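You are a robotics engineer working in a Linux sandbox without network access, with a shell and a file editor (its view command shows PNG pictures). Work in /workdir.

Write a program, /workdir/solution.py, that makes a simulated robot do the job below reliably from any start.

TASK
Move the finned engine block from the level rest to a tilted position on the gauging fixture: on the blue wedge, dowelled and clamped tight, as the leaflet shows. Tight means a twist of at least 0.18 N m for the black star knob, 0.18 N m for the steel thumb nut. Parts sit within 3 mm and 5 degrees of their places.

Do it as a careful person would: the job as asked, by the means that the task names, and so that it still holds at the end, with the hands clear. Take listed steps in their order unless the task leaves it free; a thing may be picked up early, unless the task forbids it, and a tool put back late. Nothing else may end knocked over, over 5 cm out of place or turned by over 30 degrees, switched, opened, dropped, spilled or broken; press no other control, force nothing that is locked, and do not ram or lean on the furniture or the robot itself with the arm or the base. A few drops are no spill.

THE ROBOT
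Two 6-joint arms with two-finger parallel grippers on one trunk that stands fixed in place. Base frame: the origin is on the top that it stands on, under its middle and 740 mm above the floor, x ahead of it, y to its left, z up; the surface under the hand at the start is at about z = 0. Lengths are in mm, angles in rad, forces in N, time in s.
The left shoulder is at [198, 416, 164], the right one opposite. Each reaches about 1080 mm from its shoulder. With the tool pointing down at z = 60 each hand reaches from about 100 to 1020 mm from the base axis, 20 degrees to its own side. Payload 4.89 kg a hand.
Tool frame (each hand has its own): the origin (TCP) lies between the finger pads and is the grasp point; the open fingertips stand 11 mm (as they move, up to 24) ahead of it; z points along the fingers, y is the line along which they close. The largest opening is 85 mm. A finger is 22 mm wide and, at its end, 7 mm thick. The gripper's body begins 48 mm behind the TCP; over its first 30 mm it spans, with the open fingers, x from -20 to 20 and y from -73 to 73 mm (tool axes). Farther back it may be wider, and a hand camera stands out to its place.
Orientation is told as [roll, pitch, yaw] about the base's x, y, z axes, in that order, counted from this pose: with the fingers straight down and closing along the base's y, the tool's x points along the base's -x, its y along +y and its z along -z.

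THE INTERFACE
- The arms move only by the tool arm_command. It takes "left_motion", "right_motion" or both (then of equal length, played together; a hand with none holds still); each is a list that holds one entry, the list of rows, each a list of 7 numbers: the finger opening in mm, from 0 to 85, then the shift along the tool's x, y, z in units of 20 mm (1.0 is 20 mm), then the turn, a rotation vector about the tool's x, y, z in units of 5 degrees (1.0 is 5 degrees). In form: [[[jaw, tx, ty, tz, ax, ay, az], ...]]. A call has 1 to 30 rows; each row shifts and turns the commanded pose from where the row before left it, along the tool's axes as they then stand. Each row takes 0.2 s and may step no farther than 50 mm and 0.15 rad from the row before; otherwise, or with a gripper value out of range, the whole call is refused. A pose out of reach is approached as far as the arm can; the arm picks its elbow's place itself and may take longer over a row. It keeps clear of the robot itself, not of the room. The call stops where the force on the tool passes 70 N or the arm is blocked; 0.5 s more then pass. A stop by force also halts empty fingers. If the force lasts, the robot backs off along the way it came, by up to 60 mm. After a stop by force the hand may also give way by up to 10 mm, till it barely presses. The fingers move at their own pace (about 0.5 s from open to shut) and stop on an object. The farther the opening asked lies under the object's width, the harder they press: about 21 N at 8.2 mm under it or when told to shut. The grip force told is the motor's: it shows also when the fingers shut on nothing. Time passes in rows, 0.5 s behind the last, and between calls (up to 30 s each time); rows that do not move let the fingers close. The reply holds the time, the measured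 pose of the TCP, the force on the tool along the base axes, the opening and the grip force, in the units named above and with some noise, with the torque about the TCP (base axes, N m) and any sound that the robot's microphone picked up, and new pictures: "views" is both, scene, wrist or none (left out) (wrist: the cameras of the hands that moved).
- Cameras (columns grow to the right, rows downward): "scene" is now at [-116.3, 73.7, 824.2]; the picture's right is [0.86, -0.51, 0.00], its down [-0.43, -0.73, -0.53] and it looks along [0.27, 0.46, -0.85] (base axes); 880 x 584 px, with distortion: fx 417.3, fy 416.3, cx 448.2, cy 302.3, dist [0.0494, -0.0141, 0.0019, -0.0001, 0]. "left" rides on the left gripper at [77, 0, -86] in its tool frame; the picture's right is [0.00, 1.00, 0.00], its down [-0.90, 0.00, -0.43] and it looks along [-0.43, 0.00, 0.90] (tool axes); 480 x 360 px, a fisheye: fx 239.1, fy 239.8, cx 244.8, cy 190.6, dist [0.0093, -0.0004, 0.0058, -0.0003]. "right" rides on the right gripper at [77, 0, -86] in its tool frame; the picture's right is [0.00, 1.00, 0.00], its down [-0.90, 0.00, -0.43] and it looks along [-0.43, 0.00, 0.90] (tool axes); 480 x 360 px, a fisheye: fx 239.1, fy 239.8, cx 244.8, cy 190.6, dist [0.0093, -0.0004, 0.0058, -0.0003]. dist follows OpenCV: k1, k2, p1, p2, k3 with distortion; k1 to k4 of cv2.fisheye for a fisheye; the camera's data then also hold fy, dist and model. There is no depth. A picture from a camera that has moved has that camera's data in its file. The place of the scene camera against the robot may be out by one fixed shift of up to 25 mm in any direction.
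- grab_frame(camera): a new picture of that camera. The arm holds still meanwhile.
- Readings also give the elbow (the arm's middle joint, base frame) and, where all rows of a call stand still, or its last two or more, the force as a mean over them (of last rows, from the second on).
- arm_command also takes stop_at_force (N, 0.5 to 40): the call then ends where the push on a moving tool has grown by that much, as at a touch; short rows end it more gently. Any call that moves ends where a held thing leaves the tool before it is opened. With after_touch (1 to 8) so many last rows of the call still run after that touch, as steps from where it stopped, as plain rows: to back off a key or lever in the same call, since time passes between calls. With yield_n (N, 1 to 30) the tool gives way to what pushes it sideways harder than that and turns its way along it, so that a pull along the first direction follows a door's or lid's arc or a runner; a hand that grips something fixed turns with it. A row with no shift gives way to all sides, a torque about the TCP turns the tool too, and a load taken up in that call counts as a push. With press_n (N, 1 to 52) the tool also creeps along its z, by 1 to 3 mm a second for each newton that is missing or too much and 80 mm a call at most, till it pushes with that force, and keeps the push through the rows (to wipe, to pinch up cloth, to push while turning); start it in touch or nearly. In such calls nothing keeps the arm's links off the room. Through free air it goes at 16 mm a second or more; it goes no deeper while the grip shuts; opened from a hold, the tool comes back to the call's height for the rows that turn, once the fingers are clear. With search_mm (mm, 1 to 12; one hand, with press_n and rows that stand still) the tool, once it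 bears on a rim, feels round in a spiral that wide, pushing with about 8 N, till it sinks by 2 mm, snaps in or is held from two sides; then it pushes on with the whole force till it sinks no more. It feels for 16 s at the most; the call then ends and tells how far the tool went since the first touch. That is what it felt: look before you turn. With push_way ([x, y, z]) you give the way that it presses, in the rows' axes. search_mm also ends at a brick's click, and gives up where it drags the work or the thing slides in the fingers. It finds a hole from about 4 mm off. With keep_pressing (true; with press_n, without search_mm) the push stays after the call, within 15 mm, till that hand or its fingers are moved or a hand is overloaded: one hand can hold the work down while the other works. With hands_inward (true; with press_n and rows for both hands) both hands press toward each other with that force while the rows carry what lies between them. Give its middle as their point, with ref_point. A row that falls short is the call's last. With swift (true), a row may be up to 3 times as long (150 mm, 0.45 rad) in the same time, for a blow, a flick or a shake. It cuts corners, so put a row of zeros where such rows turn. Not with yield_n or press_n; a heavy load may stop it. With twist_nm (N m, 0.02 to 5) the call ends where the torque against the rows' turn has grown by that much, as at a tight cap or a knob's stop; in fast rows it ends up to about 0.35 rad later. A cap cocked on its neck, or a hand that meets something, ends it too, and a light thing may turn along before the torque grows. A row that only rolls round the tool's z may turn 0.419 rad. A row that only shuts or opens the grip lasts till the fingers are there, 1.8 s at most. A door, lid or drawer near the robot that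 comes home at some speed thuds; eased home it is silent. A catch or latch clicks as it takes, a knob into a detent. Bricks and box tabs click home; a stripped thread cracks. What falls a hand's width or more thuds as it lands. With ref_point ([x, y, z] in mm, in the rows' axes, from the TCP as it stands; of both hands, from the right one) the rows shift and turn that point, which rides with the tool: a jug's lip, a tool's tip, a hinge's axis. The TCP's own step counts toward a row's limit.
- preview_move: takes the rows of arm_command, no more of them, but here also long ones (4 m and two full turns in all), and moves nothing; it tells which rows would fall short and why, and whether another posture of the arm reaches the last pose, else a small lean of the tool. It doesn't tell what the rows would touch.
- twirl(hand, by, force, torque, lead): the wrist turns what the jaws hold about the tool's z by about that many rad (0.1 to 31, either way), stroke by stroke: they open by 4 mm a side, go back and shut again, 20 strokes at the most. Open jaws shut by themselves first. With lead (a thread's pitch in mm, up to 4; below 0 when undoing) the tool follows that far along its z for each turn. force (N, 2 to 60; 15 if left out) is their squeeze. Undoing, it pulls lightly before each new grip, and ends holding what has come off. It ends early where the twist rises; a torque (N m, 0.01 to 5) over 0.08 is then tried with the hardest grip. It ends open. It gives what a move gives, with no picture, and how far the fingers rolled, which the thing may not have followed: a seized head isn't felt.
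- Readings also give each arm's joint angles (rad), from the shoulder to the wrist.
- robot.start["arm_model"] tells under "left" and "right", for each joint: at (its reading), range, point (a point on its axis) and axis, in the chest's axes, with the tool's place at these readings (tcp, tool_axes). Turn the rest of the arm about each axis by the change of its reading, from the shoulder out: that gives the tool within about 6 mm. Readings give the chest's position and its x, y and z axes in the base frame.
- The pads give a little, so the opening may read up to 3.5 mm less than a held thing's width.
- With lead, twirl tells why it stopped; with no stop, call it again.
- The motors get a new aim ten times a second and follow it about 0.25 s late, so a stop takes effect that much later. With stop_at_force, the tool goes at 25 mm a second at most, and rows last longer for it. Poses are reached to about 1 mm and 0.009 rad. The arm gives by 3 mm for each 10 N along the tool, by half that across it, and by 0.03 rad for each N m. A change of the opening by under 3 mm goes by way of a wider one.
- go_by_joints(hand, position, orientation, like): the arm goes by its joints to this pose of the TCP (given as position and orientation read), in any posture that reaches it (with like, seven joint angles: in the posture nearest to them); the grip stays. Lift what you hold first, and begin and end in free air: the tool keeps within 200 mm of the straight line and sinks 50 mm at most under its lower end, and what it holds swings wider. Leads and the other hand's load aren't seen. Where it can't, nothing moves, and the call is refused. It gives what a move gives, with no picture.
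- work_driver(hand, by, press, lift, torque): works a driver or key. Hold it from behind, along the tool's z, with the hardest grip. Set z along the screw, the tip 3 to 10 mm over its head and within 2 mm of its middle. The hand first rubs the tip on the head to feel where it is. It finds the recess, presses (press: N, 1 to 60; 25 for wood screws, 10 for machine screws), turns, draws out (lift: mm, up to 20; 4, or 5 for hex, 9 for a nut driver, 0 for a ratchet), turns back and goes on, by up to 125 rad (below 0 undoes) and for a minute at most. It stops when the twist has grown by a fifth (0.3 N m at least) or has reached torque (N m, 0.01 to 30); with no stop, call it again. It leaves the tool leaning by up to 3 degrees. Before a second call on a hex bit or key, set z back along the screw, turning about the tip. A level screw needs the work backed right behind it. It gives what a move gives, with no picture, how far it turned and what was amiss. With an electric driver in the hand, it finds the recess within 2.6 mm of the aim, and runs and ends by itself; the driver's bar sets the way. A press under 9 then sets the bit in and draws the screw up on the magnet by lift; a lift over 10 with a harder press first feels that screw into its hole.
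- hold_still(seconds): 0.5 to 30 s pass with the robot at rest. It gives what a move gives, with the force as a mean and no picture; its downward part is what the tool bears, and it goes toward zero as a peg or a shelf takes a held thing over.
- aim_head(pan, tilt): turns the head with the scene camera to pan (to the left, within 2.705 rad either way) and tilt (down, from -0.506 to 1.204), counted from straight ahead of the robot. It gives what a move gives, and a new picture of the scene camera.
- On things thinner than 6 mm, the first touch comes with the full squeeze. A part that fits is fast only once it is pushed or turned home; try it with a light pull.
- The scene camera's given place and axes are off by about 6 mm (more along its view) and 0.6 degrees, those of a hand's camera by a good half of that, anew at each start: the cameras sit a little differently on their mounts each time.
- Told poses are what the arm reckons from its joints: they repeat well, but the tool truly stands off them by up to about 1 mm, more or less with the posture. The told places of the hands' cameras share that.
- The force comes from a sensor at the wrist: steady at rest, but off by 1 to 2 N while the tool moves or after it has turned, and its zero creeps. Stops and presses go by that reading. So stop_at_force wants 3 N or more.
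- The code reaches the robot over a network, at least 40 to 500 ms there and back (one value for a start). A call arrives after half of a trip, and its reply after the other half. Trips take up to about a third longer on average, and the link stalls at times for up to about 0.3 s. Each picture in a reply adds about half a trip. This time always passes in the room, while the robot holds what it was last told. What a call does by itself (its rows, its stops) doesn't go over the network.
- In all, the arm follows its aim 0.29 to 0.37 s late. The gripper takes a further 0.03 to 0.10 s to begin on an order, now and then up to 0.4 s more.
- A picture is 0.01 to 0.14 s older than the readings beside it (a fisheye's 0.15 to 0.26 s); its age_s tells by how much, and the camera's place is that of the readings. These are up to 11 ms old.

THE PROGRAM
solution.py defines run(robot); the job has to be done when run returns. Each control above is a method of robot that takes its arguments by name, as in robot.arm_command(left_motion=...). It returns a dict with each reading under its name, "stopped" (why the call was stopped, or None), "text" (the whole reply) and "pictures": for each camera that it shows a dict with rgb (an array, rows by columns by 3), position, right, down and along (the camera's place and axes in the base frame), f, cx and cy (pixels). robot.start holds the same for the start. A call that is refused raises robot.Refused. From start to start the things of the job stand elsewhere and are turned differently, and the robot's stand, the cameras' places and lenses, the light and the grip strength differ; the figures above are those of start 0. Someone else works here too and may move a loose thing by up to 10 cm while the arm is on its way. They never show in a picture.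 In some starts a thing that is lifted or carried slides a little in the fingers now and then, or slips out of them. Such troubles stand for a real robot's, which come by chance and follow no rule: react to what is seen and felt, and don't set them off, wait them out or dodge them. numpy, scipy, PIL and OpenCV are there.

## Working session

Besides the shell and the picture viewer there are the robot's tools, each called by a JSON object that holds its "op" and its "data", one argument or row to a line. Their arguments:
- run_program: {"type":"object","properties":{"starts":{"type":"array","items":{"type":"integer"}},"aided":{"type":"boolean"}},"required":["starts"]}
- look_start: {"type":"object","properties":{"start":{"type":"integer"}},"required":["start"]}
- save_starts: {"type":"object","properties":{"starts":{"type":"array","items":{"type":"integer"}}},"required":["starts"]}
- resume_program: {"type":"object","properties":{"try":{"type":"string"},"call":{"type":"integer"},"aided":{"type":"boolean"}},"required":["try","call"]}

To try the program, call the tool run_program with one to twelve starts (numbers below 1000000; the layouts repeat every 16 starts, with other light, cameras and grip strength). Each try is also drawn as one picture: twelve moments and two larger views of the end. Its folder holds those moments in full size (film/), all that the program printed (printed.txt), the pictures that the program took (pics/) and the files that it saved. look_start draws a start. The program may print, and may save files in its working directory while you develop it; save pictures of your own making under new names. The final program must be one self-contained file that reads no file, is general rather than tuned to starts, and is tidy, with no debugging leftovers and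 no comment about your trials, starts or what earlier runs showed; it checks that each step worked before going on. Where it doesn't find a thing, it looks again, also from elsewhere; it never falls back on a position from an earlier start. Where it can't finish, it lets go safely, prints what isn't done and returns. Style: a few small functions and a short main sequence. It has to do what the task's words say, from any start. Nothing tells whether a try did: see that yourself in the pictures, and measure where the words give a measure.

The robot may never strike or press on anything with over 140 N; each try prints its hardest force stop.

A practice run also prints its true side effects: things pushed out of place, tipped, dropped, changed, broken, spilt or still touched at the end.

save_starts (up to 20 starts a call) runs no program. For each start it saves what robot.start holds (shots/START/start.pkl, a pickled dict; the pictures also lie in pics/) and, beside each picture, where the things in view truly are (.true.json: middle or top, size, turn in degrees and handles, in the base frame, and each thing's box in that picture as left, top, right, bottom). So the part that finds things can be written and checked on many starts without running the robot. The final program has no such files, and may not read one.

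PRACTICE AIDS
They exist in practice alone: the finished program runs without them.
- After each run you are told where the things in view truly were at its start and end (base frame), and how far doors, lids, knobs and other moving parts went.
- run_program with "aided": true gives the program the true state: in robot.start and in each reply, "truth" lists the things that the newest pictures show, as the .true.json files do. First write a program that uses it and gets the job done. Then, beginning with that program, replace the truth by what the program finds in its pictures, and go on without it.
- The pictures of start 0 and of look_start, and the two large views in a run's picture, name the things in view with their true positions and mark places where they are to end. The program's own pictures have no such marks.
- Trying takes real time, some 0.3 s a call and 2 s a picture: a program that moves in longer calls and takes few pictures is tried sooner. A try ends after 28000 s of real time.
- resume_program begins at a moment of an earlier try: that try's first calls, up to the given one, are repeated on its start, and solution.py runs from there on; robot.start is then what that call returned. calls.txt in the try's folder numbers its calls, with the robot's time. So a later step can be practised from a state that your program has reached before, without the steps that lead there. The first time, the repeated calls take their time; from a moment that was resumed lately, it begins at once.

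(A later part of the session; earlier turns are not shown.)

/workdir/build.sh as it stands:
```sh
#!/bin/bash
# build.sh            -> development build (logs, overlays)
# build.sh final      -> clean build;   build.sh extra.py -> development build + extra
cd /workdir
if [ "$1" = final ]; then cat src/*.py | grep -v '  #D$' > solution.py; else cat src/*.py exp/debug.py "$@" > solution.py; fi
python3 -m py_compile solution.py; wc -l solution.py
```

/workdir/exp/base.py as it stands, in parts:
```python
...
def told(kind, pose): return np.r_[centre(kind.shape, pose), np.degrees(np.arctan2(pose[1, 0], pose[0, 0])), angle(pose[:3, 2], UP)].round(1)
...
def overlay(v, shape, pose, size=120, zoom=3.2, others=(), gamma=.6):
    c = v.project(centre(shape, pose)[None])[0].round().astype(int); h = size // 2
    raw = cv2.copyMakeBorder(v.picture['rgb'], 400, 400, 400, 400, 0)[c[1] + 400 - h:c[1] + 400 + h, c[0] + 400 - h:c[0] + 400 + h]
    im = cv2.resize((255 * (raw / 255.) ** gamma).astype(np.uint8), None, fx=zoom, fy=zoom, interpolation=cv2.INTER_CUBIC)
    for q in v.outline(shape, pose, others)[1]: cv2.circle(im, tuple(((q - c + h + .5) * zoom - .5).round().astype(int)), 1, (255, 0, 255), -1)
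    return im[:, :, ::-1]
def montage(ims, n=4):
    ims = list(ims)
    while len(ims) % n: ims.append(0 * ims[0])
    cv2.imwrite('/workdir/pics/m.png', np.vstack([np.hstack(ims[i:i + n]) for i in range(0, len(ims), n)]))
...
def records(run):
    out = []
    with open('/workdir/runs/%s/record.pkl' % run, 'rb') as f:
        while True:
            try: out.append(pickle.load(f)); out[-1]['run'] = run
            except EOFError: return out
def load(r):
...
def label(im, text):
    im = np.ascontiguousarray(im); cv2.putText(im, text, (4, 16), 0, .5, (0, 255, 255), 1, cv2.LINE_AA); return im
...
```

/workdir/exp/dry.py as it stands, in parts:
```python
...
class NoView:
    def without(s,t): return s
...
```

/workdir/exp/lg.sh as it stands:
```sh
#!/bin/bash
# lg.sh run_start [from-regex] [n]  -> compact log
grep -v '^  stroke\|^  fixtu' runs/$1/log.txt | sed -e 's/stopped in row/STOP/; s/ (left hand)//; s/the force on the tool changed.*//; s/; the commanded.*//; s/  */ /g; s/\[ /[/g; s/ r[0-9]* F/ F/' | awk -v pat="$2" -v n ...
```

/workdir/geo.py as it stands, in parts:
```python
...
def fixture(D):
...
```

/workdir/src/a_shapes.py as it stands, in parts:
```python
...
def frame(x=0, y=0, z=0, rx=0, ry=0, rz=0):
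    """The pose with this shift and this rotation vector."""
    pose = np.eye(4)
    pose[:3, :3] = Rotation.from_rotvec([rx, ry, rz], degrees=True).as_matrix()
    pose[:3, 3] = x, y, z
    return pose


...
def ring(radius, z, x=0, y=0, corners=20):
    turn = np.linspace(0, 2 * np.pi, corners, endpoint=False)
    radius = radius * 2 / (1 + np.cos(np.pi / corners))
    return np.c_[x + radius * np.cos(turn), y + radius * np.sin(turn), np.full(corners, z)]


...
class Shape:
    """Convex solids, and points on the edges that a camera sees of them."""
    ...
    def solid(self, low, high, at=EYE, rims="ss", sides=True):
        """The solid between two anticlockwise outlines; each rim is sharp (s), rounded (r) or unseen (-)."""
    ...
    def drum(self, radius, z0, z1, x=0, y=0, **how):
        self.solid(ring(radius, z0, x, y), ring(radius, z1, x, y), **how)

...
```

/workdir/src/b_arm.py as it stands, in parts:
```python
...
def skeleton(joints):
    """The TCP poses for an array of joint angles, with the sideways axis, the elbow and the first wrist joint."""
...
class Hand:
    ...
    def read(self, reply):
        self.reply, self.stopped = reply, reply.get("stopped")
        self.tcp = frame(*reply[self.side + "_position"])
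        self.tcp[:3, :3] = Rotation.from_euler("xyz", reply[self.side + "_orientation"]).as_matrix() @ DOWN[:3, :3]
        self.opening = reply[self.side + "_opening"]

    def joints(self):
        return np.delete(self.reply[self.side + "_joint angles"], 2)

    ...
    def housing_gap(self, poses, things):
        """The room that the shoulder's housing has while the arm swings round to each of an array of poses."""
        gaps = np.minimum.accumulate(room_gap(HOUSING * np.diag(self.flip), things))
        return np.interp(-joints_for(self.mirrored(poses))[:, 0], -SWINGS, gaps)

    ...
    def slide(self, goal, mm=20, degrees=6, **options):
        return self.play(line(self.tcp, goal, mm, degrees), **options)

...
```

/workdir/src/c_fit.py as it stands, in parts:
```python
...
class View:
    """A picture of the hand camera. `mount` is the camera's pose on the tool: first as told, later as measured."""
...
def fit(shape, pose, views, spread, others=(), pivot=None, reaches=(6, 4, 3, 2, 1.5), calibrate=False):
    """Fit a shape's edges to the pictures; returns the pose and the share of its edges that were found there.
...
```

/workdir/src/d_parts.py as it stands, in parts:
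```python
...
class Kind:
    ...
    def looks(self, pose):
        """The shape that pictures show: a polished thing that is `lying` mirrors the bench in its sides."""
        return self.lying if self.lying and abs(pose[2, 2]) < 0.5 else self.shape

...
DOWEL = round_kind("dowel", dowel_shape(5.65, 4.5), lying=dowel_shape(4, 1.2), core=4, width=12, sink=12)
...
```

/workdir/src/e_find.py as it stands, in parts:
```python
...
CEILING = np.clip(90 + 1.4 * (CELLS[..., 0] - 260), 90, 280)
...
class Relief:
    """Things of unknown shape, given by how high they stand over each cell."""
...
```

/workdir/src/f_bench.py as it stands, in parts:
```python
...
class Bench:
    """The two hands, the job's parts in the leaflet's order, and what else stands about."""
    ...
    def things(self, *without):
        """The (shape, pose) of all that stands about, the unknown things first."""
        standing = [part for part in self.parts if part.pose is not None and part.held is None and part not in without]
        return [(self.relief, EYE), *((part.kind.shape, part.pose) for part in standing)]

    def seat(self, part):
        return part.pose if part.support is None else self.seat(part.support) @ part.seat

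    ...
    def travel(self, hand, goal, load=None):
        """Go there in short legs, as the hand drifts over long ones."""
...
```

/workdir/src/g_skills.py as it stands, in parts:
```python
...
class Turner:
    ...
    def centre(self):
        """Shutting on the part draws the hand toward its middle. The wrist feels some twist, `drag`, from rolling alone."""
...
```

```bash
cd /workdir && cat > exp/e7.py <<'E'
def run(robot):
    B = Bench(robot); h = B.left; B.relief = Relief(0 * CEILING)
    B.fixture.pose = frame(235, 560, 0, rz=-90); B.job[0].pose = B.seat(B.job[0])
    def at(az): return skeleton(np.r_[-np.radians(az), -0.2, 1.3, 1.1, np.pi / 2, 0][None])[0][0]
    B.travel(h, at(65)); out = []
    for az in np.arange(70, 90, .5):
        h.slide(at(az)); h.slide(at(az)); lag = az + np.degrees(h.joints()[0])
        out.append('%.1f/%.1f/%.2f' % (az, h.housing_gap(at(az)[None], B.things())[0], lag))
        if lag > .3 or h.stopped: break
    print(*out[::4], '|', *out[-6:], h.stopped)
    h.slide(at(az - 3)); h.slide(at(az - 3)); print('end', -np.degrees(h.joints()[0]), h.housing_gap(h.tcp[None], B.things()))
E
./build.sh exp/e7.py; exp/lg.sh 038_start3 "TROUBLE" 400 | grep -v 'still\|travel' | head -14;  exp/lg.sh 038_start10 "TROUBLE" 900 | grep -v 'still\|travel\|hold \|over \|local\|press\|touch\|centre' | head -70 | cut -c1-135
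```

```text
1597 solution.py
TROUBLE the left hand was stopped on its way: STOP 1: the held thing left the tool
 found dowel 0.28 2 [339.4 404.5 18. -0. 0. ]
inspect dowel 0.32 [338.3 396.2 21.7 104.6 90. ] seat [79.68 53.36 12.82 -146.94 0.47 103.12] c272 t518 F[1. -0.5 0. ] jaw 85.2 
TROUBLE the dowel is not where it was expected c272 t518 F[1. -0.5 0. ] jaw 85.2 
 found dowel 0.63 2 [302.1 580.8 21.8 178.9 90. ]
inspect dowel 0.48 [303. 585. 21.5 -179.9 90. ] seat [-114.64 36.19 -57.59 77.88 54.32 -54.62] c306 t574 F[-0.5 0.2 0.4] jaw 85.2 
TROUBLE there is no room to take the dowel c306 t574 F[-0.5 0.2 0.4] jaw 85.2 
inspect dowel 0.52 [303.1 577.1 19.6 6.8 91.9] seat [-106.7 36.25 -56.16 79.05 55.86 -53.77] c340 t631 F[0.1 -0.7 -0.4] jaw 85.2 
TROUBLE there is no room to take the dowel c340 t631 F[0.1 -0.7 -0.4] jaw 85.2 
inspect dowel 0.58 [303.1 576.5 19.7 6.9 91.9] seat [-106.15 36.31 -55.83 79.01 55.88 -53.74] c374 t686 F[0.7 -0.4 0.3] jaw 85.2 
TROUBLE there is no room to take the dowel c374 t686 F[0.7 -0.4 0.3] jaw 85.2 
 found dowel 0.17 1 [535.9 -243.5 5.7 105.5 90. ]
inspect dowel 0.27 [286. 448.1 53.7 -90.3 19.9] seat [3.11 1.26 1.19 0.11 0. -0.3 ] c408 t742 F[-0.3 0. 0.6] jaw 85.2 
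TROUBLE the dowel is not where it was expected c408 t742 F[-0.3 0. 0.6] jaw 85.2 
TROUBLE the dowel did not come along: STOP 7: the held thing left the tool
 found dowel 0.57 1 [380.7 551.1 8.3 -175.9 88.1]
inspect dowel 0.54 [382.1 551.1 5.9 -162.1 90. ] seat [-2.62 114.49 -60.84 69.42 57.7 -48.61] c243 t588 F[1. 0.1 0.4] jaw 85.3 
grip dowel rest take -6.2 leave 11.9 lean 70 5
take dowel 0.55 [-0.01 1.25 0.79 0.16 -0. -0. ] c248 t598 F[-0.4 0. 0.7] jaw 27.9 
 shut [0.15 0.49 -0. -0.04 0.41 -0.11] c251 t605 F[0.6 0.2 -0.2] jaw 11.5 
inspect dowel 0.51 [241.1 199.7 9.8 -18.3 89.8] seat [320.47 -28.99 60.34 76.72 -61.41 109.51] c269 t641 F[-0.5 -0.1 -0.5] jaw 85.3 
grip dowel rest take 3.8 leave 12.0 lean 50 8
take dowel 0.65 [-0.53 1.93 0.4 -0.19 -0.05 -0. ] c273 t649 F[0.6 -0.1 -0.4] jaw 27.9 
 shut [-2.31 -0.1 -3.71 -0.08 -0.48 -0.12] c276 t655 F[-1.5 -1.1 13.9] jaw 0.0 
TROUBLE the fingers missed the dowel c277 t658 F[-0.1 -1. 0.1] jaw 27.9 
 found dowel 0.58 2 [232.5 213.8 6. 5.6 90. ]
inspect dowel 0.54 [233.9 212.7 11. 28.9 88.4] seat [324.52 -67.49 62.57 -98.94 41.87 71.46] c312 t729 F[-0.8 0.4 0.2] jaw 84.8 
grip dowel rest take 3.8 leave 12.0 lean 50 8
take dowel 0.45 [0.27 -0.99 0.14 -0.05 -0.01 0. ] c316 t736 F[0.2 0.6 0.6] jaw 27.5 
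 shut [0.45 0.01 -0.09 -0.3 -0.27 0.46] c319 t744 F[0.1 -0.4 -0.3] jaw 0.0 
TROUBLE the fingers missed the dowel c320 t745 F[0.2 -0.3 -0.3] jaw 27.9 
 found dowel 0.64 2 [277.3 230.2 5.7 -93.4 90. ]
inspect dowel 0.55 [279.2 231.7 5.8 -106.8 90. ] seat [284.24 -1.24 42.98 13.85 69.59 -9.65] c353 t814 F[-0.6 0.1 -0.2] jaw 85.3 
grip dowel rest take 3.6 leave 12.0 lean 50 8
take dowel 0.40 [-0.01 -1.36 0.54 0.1 -0. -0. ] c357 t821 F[-0.4 0.2 -0.3] jaw 27.5 
 shut [-0.11 0.37 0.52 0.52 0.01 0.14] c360 t828 F[-0.1 -0.6 0.6] jaw 12.0 
inspect dowel 0.31 [205.1 196.7 17.8 -31. 13. ] seat [333.02 -77.13 54.72 3.05 -16.2 60.94] c379 t862 F[0.4 -2.7 -0.8] jaw 85.3 
TROUBLE the dowel is not where it was expected c379 t862 F[0.4 -2.7 -0.8] jaw 85.3 
 found dowel 0.89 2 [207.4 198.7 18. 0.1 0. ]
inspect dowel 0.92 [207.4 199.2 18.3 0. 0. ] seat [332.95 -78.02 54.73 -15.61 -15.68 89. ] c412 t931 F[0.2 0.2 0.5] jaw 85.3 
grip dowel seat take 11.7 leave 10.8 lean 10 7
take dowel 0.87 [0.46 -0.08 0. 0. 0. -0. ] c416 t939 F[0.3 2.1 1. ] jaw 27.9 
 shut [-0.56 0.11 -0.44 -0.15 0.08 0.2 ] c419 t946 F[0. -0.6 0.4] jaw 12.0 
inspect dowel 0.67 [286.5 524.1 79.3 57.2 19.9] seat [0.54 1.23 0.27 0.15 -0.54 148.86] c440 t988 F[0.5 0.3 -0.3] jaw 85.3 
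FITTED dowel c440 t988 F[0.5 0.3 -0.3] jaw 85.3 
inspect dowel 0.89 [123.3 593.2 18.4 -0.2 0. ] seat [-115.41 -161.99 -79.63 -15.57 -15.71 88.76] c446 t1001 F[0. 0.4 0.2] jaw 85.3 
grip dowel seat take 10.7 leave 10.9 lean 20 4
take dowel 0.67 [-0.14 0.61 0. -0. -0. -0.01] c449 t1007 F[-0.3 -0.5 -0.2] jaw 27.5 
 shut [-0.2 -0.7 -0.11 -0.1 0.28 -0.03] c452 t1014 F[-0.3 0.6 0.3] jaw 11.5 
inspect dowel 0.67 [287.1 448.9 52.7 -43.4 19.9] seat [2.32 1.77 0.9 0.06 -0.02 44.84] c470 t1049 F[0.3 -2.8 -0.9] jaw 85.3 
FITTED dowel c470 t1049 F[0.3 -2.8 -0.9] jaw 85.3 
inspect engine block 0.81 [272.4 934.3 39.2 92. 0. ] seat [-397.09 -12.75 -208.03 30.84 -0.47 -175.36] c476 t1062 F[0.8 -2.9 -1. ] jaw 
grip engine block seat take 11.6 leave 11.7 lean 10 14
take engine block 0.89 [0.29 -0.07 -0.01 -0.01 0.05 0.18] c479 t1068 F[-0.1 -3.2 -1. ] jaw 72.5 
 shut [-0.04 0.12 -0.18 -0.23 -0.26 -0.02] c482 t1076 F[-0.5 -0.6 0.6] jaw 56.1 
 search 2.3 [-1.74 -2.06 2.3 -0.08 1.16 0.33] c493 t1119 F[9.2 -8.1 2.3] jaw 56.1 left joints allow a turn about the tool's z of: [3.84
inspect engine block 0.78 [285. 476.1 97.4 90. 19.9] seat [0.56 -0.43 0.62 0.01 -0.01 179.98] c503 t1139 F[0.1 1. 0. ] jaw 85.3 
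FITTED engine block c503 t1139 F[0.1 1. 0. ] jaw 85.3 
inspect clamp disc 0.88 [430.7 607.6 7.8 1. 0. ] seat [-89.97 145.41 -169.36 -15.78 -15.58 89.97] c509 t1152 F[0.4 0. 0.1] jaw 85.3 
grip clamp disc seat take 12.0 leave 8.1 lean 0 7
take clamp disc 0.92 [-0.15 0.02 0. -0. 0. 0.03] c512 t1156 F[0.6 0.6 0.5] jaw 65.1 
 shut [0.09 0.2 0.88 0. -0.29 -0.29] c515 t1164 F[-0.7 -0.5 -0.2] jaw 49.6 
inspect clamp disc 0.79 [285.3 462.2 135.8 -90.3 19.9] seat [0.49 -0.14 0.04 0.1 -0. -0.29] c533 t1198 F[-0.2 -0.6 -0.4] jaw 84.8 
FITTED clamp disc c533 t1198 F[-0.2 -0.6 -0.4] jaw 84.8 
inspect star knob 0.82 [479.6 840. 13.9 -29.3 0. ] seat [-308.72 194.35 -262.74 -10.52 -18.06 60.1 ] c539 t1210 F[-0.7 -1.3 -0.1] jaw 8
grip star knob seat take 12.0 leave 11.6 lean 0 14
take star knob 0.88 [-0.07 -0.08 0.01 0. -0. -0.04] c542 t1216 F[-0.4 -1.4 0.4] jaw 52.7 
 shut [-0.27 0.23 -0.31 -0.06 0.12 -0.13] c545 t1223 F[-0.4 0.4 0. ] jaw 39.3 
 astray [-11.09 5.92 2.9 0.14 0.17 -1.21] [-0.55 -0.41 2.28 1.95 1.8 -0.05] left joints allow a turn about the tool's z of: [2.967, -2.
TROUBLE the left hand was stopped on its way: STOP 14: the held thing left the tool
 found star knob 0.50 3 [398. 804.1 13. 174.3 180. ]
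inspect star knob 0.39 [398.8 801.3 15.6 -138.4 53.4] seat [-276.37 123.61 -243.75 50.88 18.48 -46.38] c586 t1312 F[0.4 -0.2 -0.2] jaw 
grip star knob seat take 8.9 leave 11.9 lean 30 4
take star knob 0.39 [-1.05 0.26 -0.57 0.01 -0.07 -0.05] c590 t1320 F[1.6 0.1 0.7] jaw 53.1 
 shut [-0.08 0.72 -0.27 0.2 -0.11 -0.46] c593 t1328 F[-0.1 -0.6 -0.2] jaw 37.2 
inspect star knob 0.19 [478.9 841. 12.8 -8.4 0. ] seat [-309.34 193.68 -264.11 -14.15 -16.47 80.67] c610 t1359 F[0. -0.7 -0.4] jaw 84.8
TROUBLE the star knob is not where it was expected c610 t1359 F[0. -0.7 -0.4] jaw 84.8 
 found star knob 0.76 3 [472.7 850. 13.3 -161.9 180. ]
inspect star knob 0.68 [473.3 849.5 13.4 -163.4 180. ] seat [-326.19 188.09 -242.57 -133.48 99.44 -23.43] c644 t1434 F[-0.1 -0.4 0.1] j
TROUBLE there is no room to take the star knob c644 t1434 F[-0.1 -0.4 0.1] jaw 84.8 
inspect star knob 0.76 [473.4 849.6 13.9 137.4 180. ] seat [-326.43 188.13 -242.09 -64.87 147.72 -11.35] c677 t1506 F[0.2 0. 0. ] jaw 8
TROUBLE there is no room to take the star knob c677 t1506 F[0.2 0. 0. ] jaw 84.8 
inspect star knob 0.70 [473.1 849.5 14.3 137. 180. ] seat [-326.52 187.84 -241.71 -64.29 147.95 -11.25] c713 t1581 F[0.3 0.2 -0.4] jaw 
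TROUBLE there is no room to take the star knob c713 t1581 F[0.3 0.2 -0.4] jaw 84.8 
```

{"op": "resume_program", "data": {
  "try": "038_start6",
  "call": 301
}}

```text
start 6: the program ran to its end; ended at 649 s after 53 calls; force stops 0; side effects: tilt wedge is still touched; picture: runs/039_start6/film.png
truly, at the start (base frame, mm): blue tilt wedge middle [210.0, 187.0, 50.0], turned -90.0 degrees; steel dowel middle [226.0, 963.0, 18.0], turned 96.0 degrees; steel dowel middle [389.0, 600.0, 18.0], turned 68.0 degrees; finned engine block middle [441.0, 760.0, 28.0], turned -86.0 degrees; brass clamp disc middle [75.0, 765.0, 8.0], turned -72.0 degrees; steel thumb nut middle [504.0, 825.0, 9.0], turned 38.0 degrees; black star knob middle [301.0, 848.0, 13.0], turned 117.0 degrees; hinge pin middle [335.0, -63.0, 47.0], turned -90.0 degrees; nylon washer middle [270.0, -37.0, 21.0], turned -90.0 degrees; hinge pin middle [335.0, -167.0, 47.0], turned -90.0 degrees; nylon washer middle [270.0, -89.0, 21.0], turned -90.0 degrees; red tilt wedge middle [315.0, 194.0, 58.0], turned -90.0 degrees; peg board middle [270.0, -115.0, 13.0], turned -90.0 degrees; red locking cap middle [270.0, -141.0, 18.0], turned 0.0 degrees; dowel holder middle [341.0, 752.0, 8.0], turned -78.0 degrees; flanged bush middle [205.0, -37.0, 18.0], turned -90.0 degrees
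truly, at the end (base frame, mm): blue tilt wedge middle [235.0, 462.0, 66.0], turned -90.0 degrees; steel dowel middle [389.0, 600.0, 18.0], turned 68.0 degrees; finned engine block middle [441.0, 760.0, 28.0], turned -86.0 degrees; brass clamp disc middle [520.0, 200.0, 8.0], turned -176.0 degrees; steel thumb nut middle [235.0, 400.0, 33.0], turned -49.0 degrees; black star knob middle [401.0, 440.0, 13.0], turned 60.0 degrees
70.0/25.0/-0.07 72.0/23.3/-0.19 74.0/19.0/0.09 76.0/13.5/0.08 78.0/8.1/0.02 80.0/2.6/0.07 | 79.0/5.3/-0.01 79.5/4.0/-0.08 80.0/2.6/0.07 80.5/1.3/-0.12 81.0/-0.1/-0.02 81.5/-1.4/0.20 stopped in row 1 (left hand): the arm was blocked (upper arm on something outside); the commanded pose is now the measured one
end 78.38062637389662 [6.81]
```

```bash
cd /workdir
cat > /tmp/d.py <<'E'
exec(open('exp/base.py').read())
ims=[]
R=records('038_start10')
for r in R:
    if r['tag']=='inspect' and r['call'] in (586,644,269,312):
        V,k,th=load(r)
        for v in V: ims.append(label(overlay(v,k.looks(r['pose']),r['pose'],90,3,th,.5),str(r['call'])))
        if k is DOWEL: print([ (round(s,2),told(k,p)) for g in r['guesses'] for p,s in [fit(k.looks(g),g,V,(4,4,.7,.1,.1,8),th)]])
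for r in records('038_start3'):
    if r['tag']=='inspect' and r['call'] in (306,340):
        V,k,th=load(r)
        for v in V: ims.append(label(overlay(v,k.looks(r['pose']),r['pose'],90,3,th,1),str(r['call'])))
montage(ims)
E
python3 /tmp/d.py
```

```text
[(np.float64(0.45), array([241.1, 200.7,   5.7,  12.6,  90. ]))]
[(np.float64(0.22), array([241.9, 222. ,  17.9,  -0. ,   0. ])), (np.float64(0.53), array([ 234.5,  213.7,    5.8, -147.8,   90. ]))]
```

View /workdir/pics/m.png

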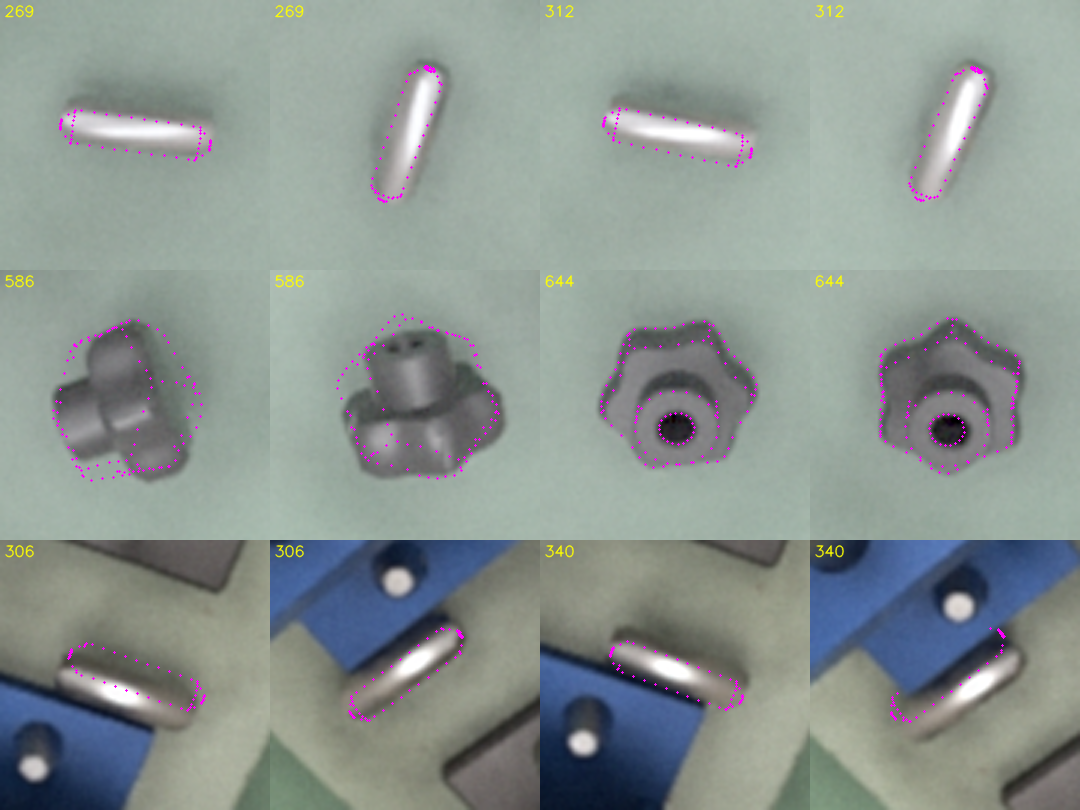

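```bash
cd /workdir && cat > /tmp/d.py <<'E'
exec(open('exp/base.py').read())
def band(rad,up,tip,a=0,b=36):
    s=Shape(); x=-up; s.drum(rad,a+3,b-3,x,rims="rr"); s.solid(ring(rad,b-3,x),ring(tip,b,x),rims="-r"); s.solid(ring(tip,a,x),ring(rad,a+3,x),rims="r-"); return s
sets=[]
for run,calls,z in (('038_start10',(243,269,312,353),6),('038_start3',(306,340,374),22),('036_start0',(441,),6)):
    for r in records(run):
        if r['tag']=='inspect' and r['call'] in calls:
            V,k,th=load(r); c=centre(k.shape,r['pose'])[:2]; c={243:(379.5,550)}.get(r['call'],(302,581) if z==22 else c)
            yaw=np.degrees(np.arctan2(r['pose'][1,2],r['pose'][0,2])); yaw={441:-49}.get(r['call'],0 if z==22 else yaw)
            sets.append(([v.without(th) for v in V],View.mount,np.array(c),z,yaw,th))
print((frame(ry=90)@frame(-1))[:3,3])
for rad,up in ((4,0),(4,2.5),(4,4),(3.3,3),(3.3,4.5),(4.6,2.5),(2.6,4.5)):
    sh=band(rad,up,1.5); out=[]; rng=np.random.default_rng(0)
    for V,m,c,z,yaw,th in sets:
        View.mount=m; R=[]
        for i in range(5):
            g=frame(*(c+rng.normal(0,1.5,2)),z,rz=yaw+rng.normal(0,6))@frame(ry=90)@frame(z=-18)
            p,s=fit(sh,g,V,(4,4,.3,.1,.1,8),th); R.append([*centre(DOWEL.shape,p)[:2]-c,np.degrees(np.arctan2(p[1,2],p[0,2])),s])
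        R=np.array(R); out.append('%.2f d%.1f a%.0f'%(R[:,3].mean(),norm(R[:,:2],axis=1).mean(),(((R[:,2]-yaw)+90)%180-90).std()))
    print(rad,up,' | '.join(out))
E
python3 /tmp/d.py
```

```text
[-0.  0.  1.]
4 0 0.55 d2.5 a1 | 0.42 d1.0 a1 | 0.49 d1.1 a2 | 0.52 d0.8 a7 | 0.41 d1.6 a4 | 0.41 d1.8 a9 | 0.37 d1.7 a6 | 0.47 d2.1 a0
4 2.5 0.55 d2.0 a0 | 0.60 d0.5 a0 | 0.47 d1.8 a3 | 0.53 d1.0 a3 | 0.46 d1.9 a5 | 0.43 d2.4 a4 | 0.44 d1.2 a1 | 0.45 d2.1 a0
4 4 0.74 d1.4 a0 | 0.58 d0.7 a3 | 0.60 d1.2 a5 | 0.58 d1.3 a4 | 0.46 d1.6 a4 | 0.48 d1.6 a4 | 0.65 d1.5 a0 | 0.35 d2.5 a5
3.3 3 0.57 d1.7 a0 | 0.48 d1.5 a0 | 0.46 d1.7 a4 | 0.56 d1.6 a0 | 0.45 d2.0 a6 | 0.40 d1.5 a6 | 0.45 d1.2 a2 | 0.42 d3.1 a2
3.3 4.5 0.58 d1.6 a0 | 0.52 d1.1 a0 | 0.43 d1.4 a6 | 0.51 d1.8 a4 | 0.49 d1.6 a7 | 0.53 d1.1 a6 | 0.64 d0.9 a0 | 0.34 d2.5 a7
4.6 2.5 0.50 d2.0 a0 | 0.49 d0.9 a4 | 0.46 d1.1 a3 | 0.54 d1.6 a4 | 0.41 d2.0 a3 | 0.39 d1.9 a5 | 0.43 d2.3 a2 | 0.43 d1.4 a0
2.6 4.5 0.70 d1.7 a0 | 0.68 d1.9 a0 | 0.69 d1.5 a5 | 0.78 d1.9 a1 | 0.51 d1.6 a6 | 0.60 d0.7 a7 | 0.62 d0.8 a6 | 0.47 d2.9 a4
```

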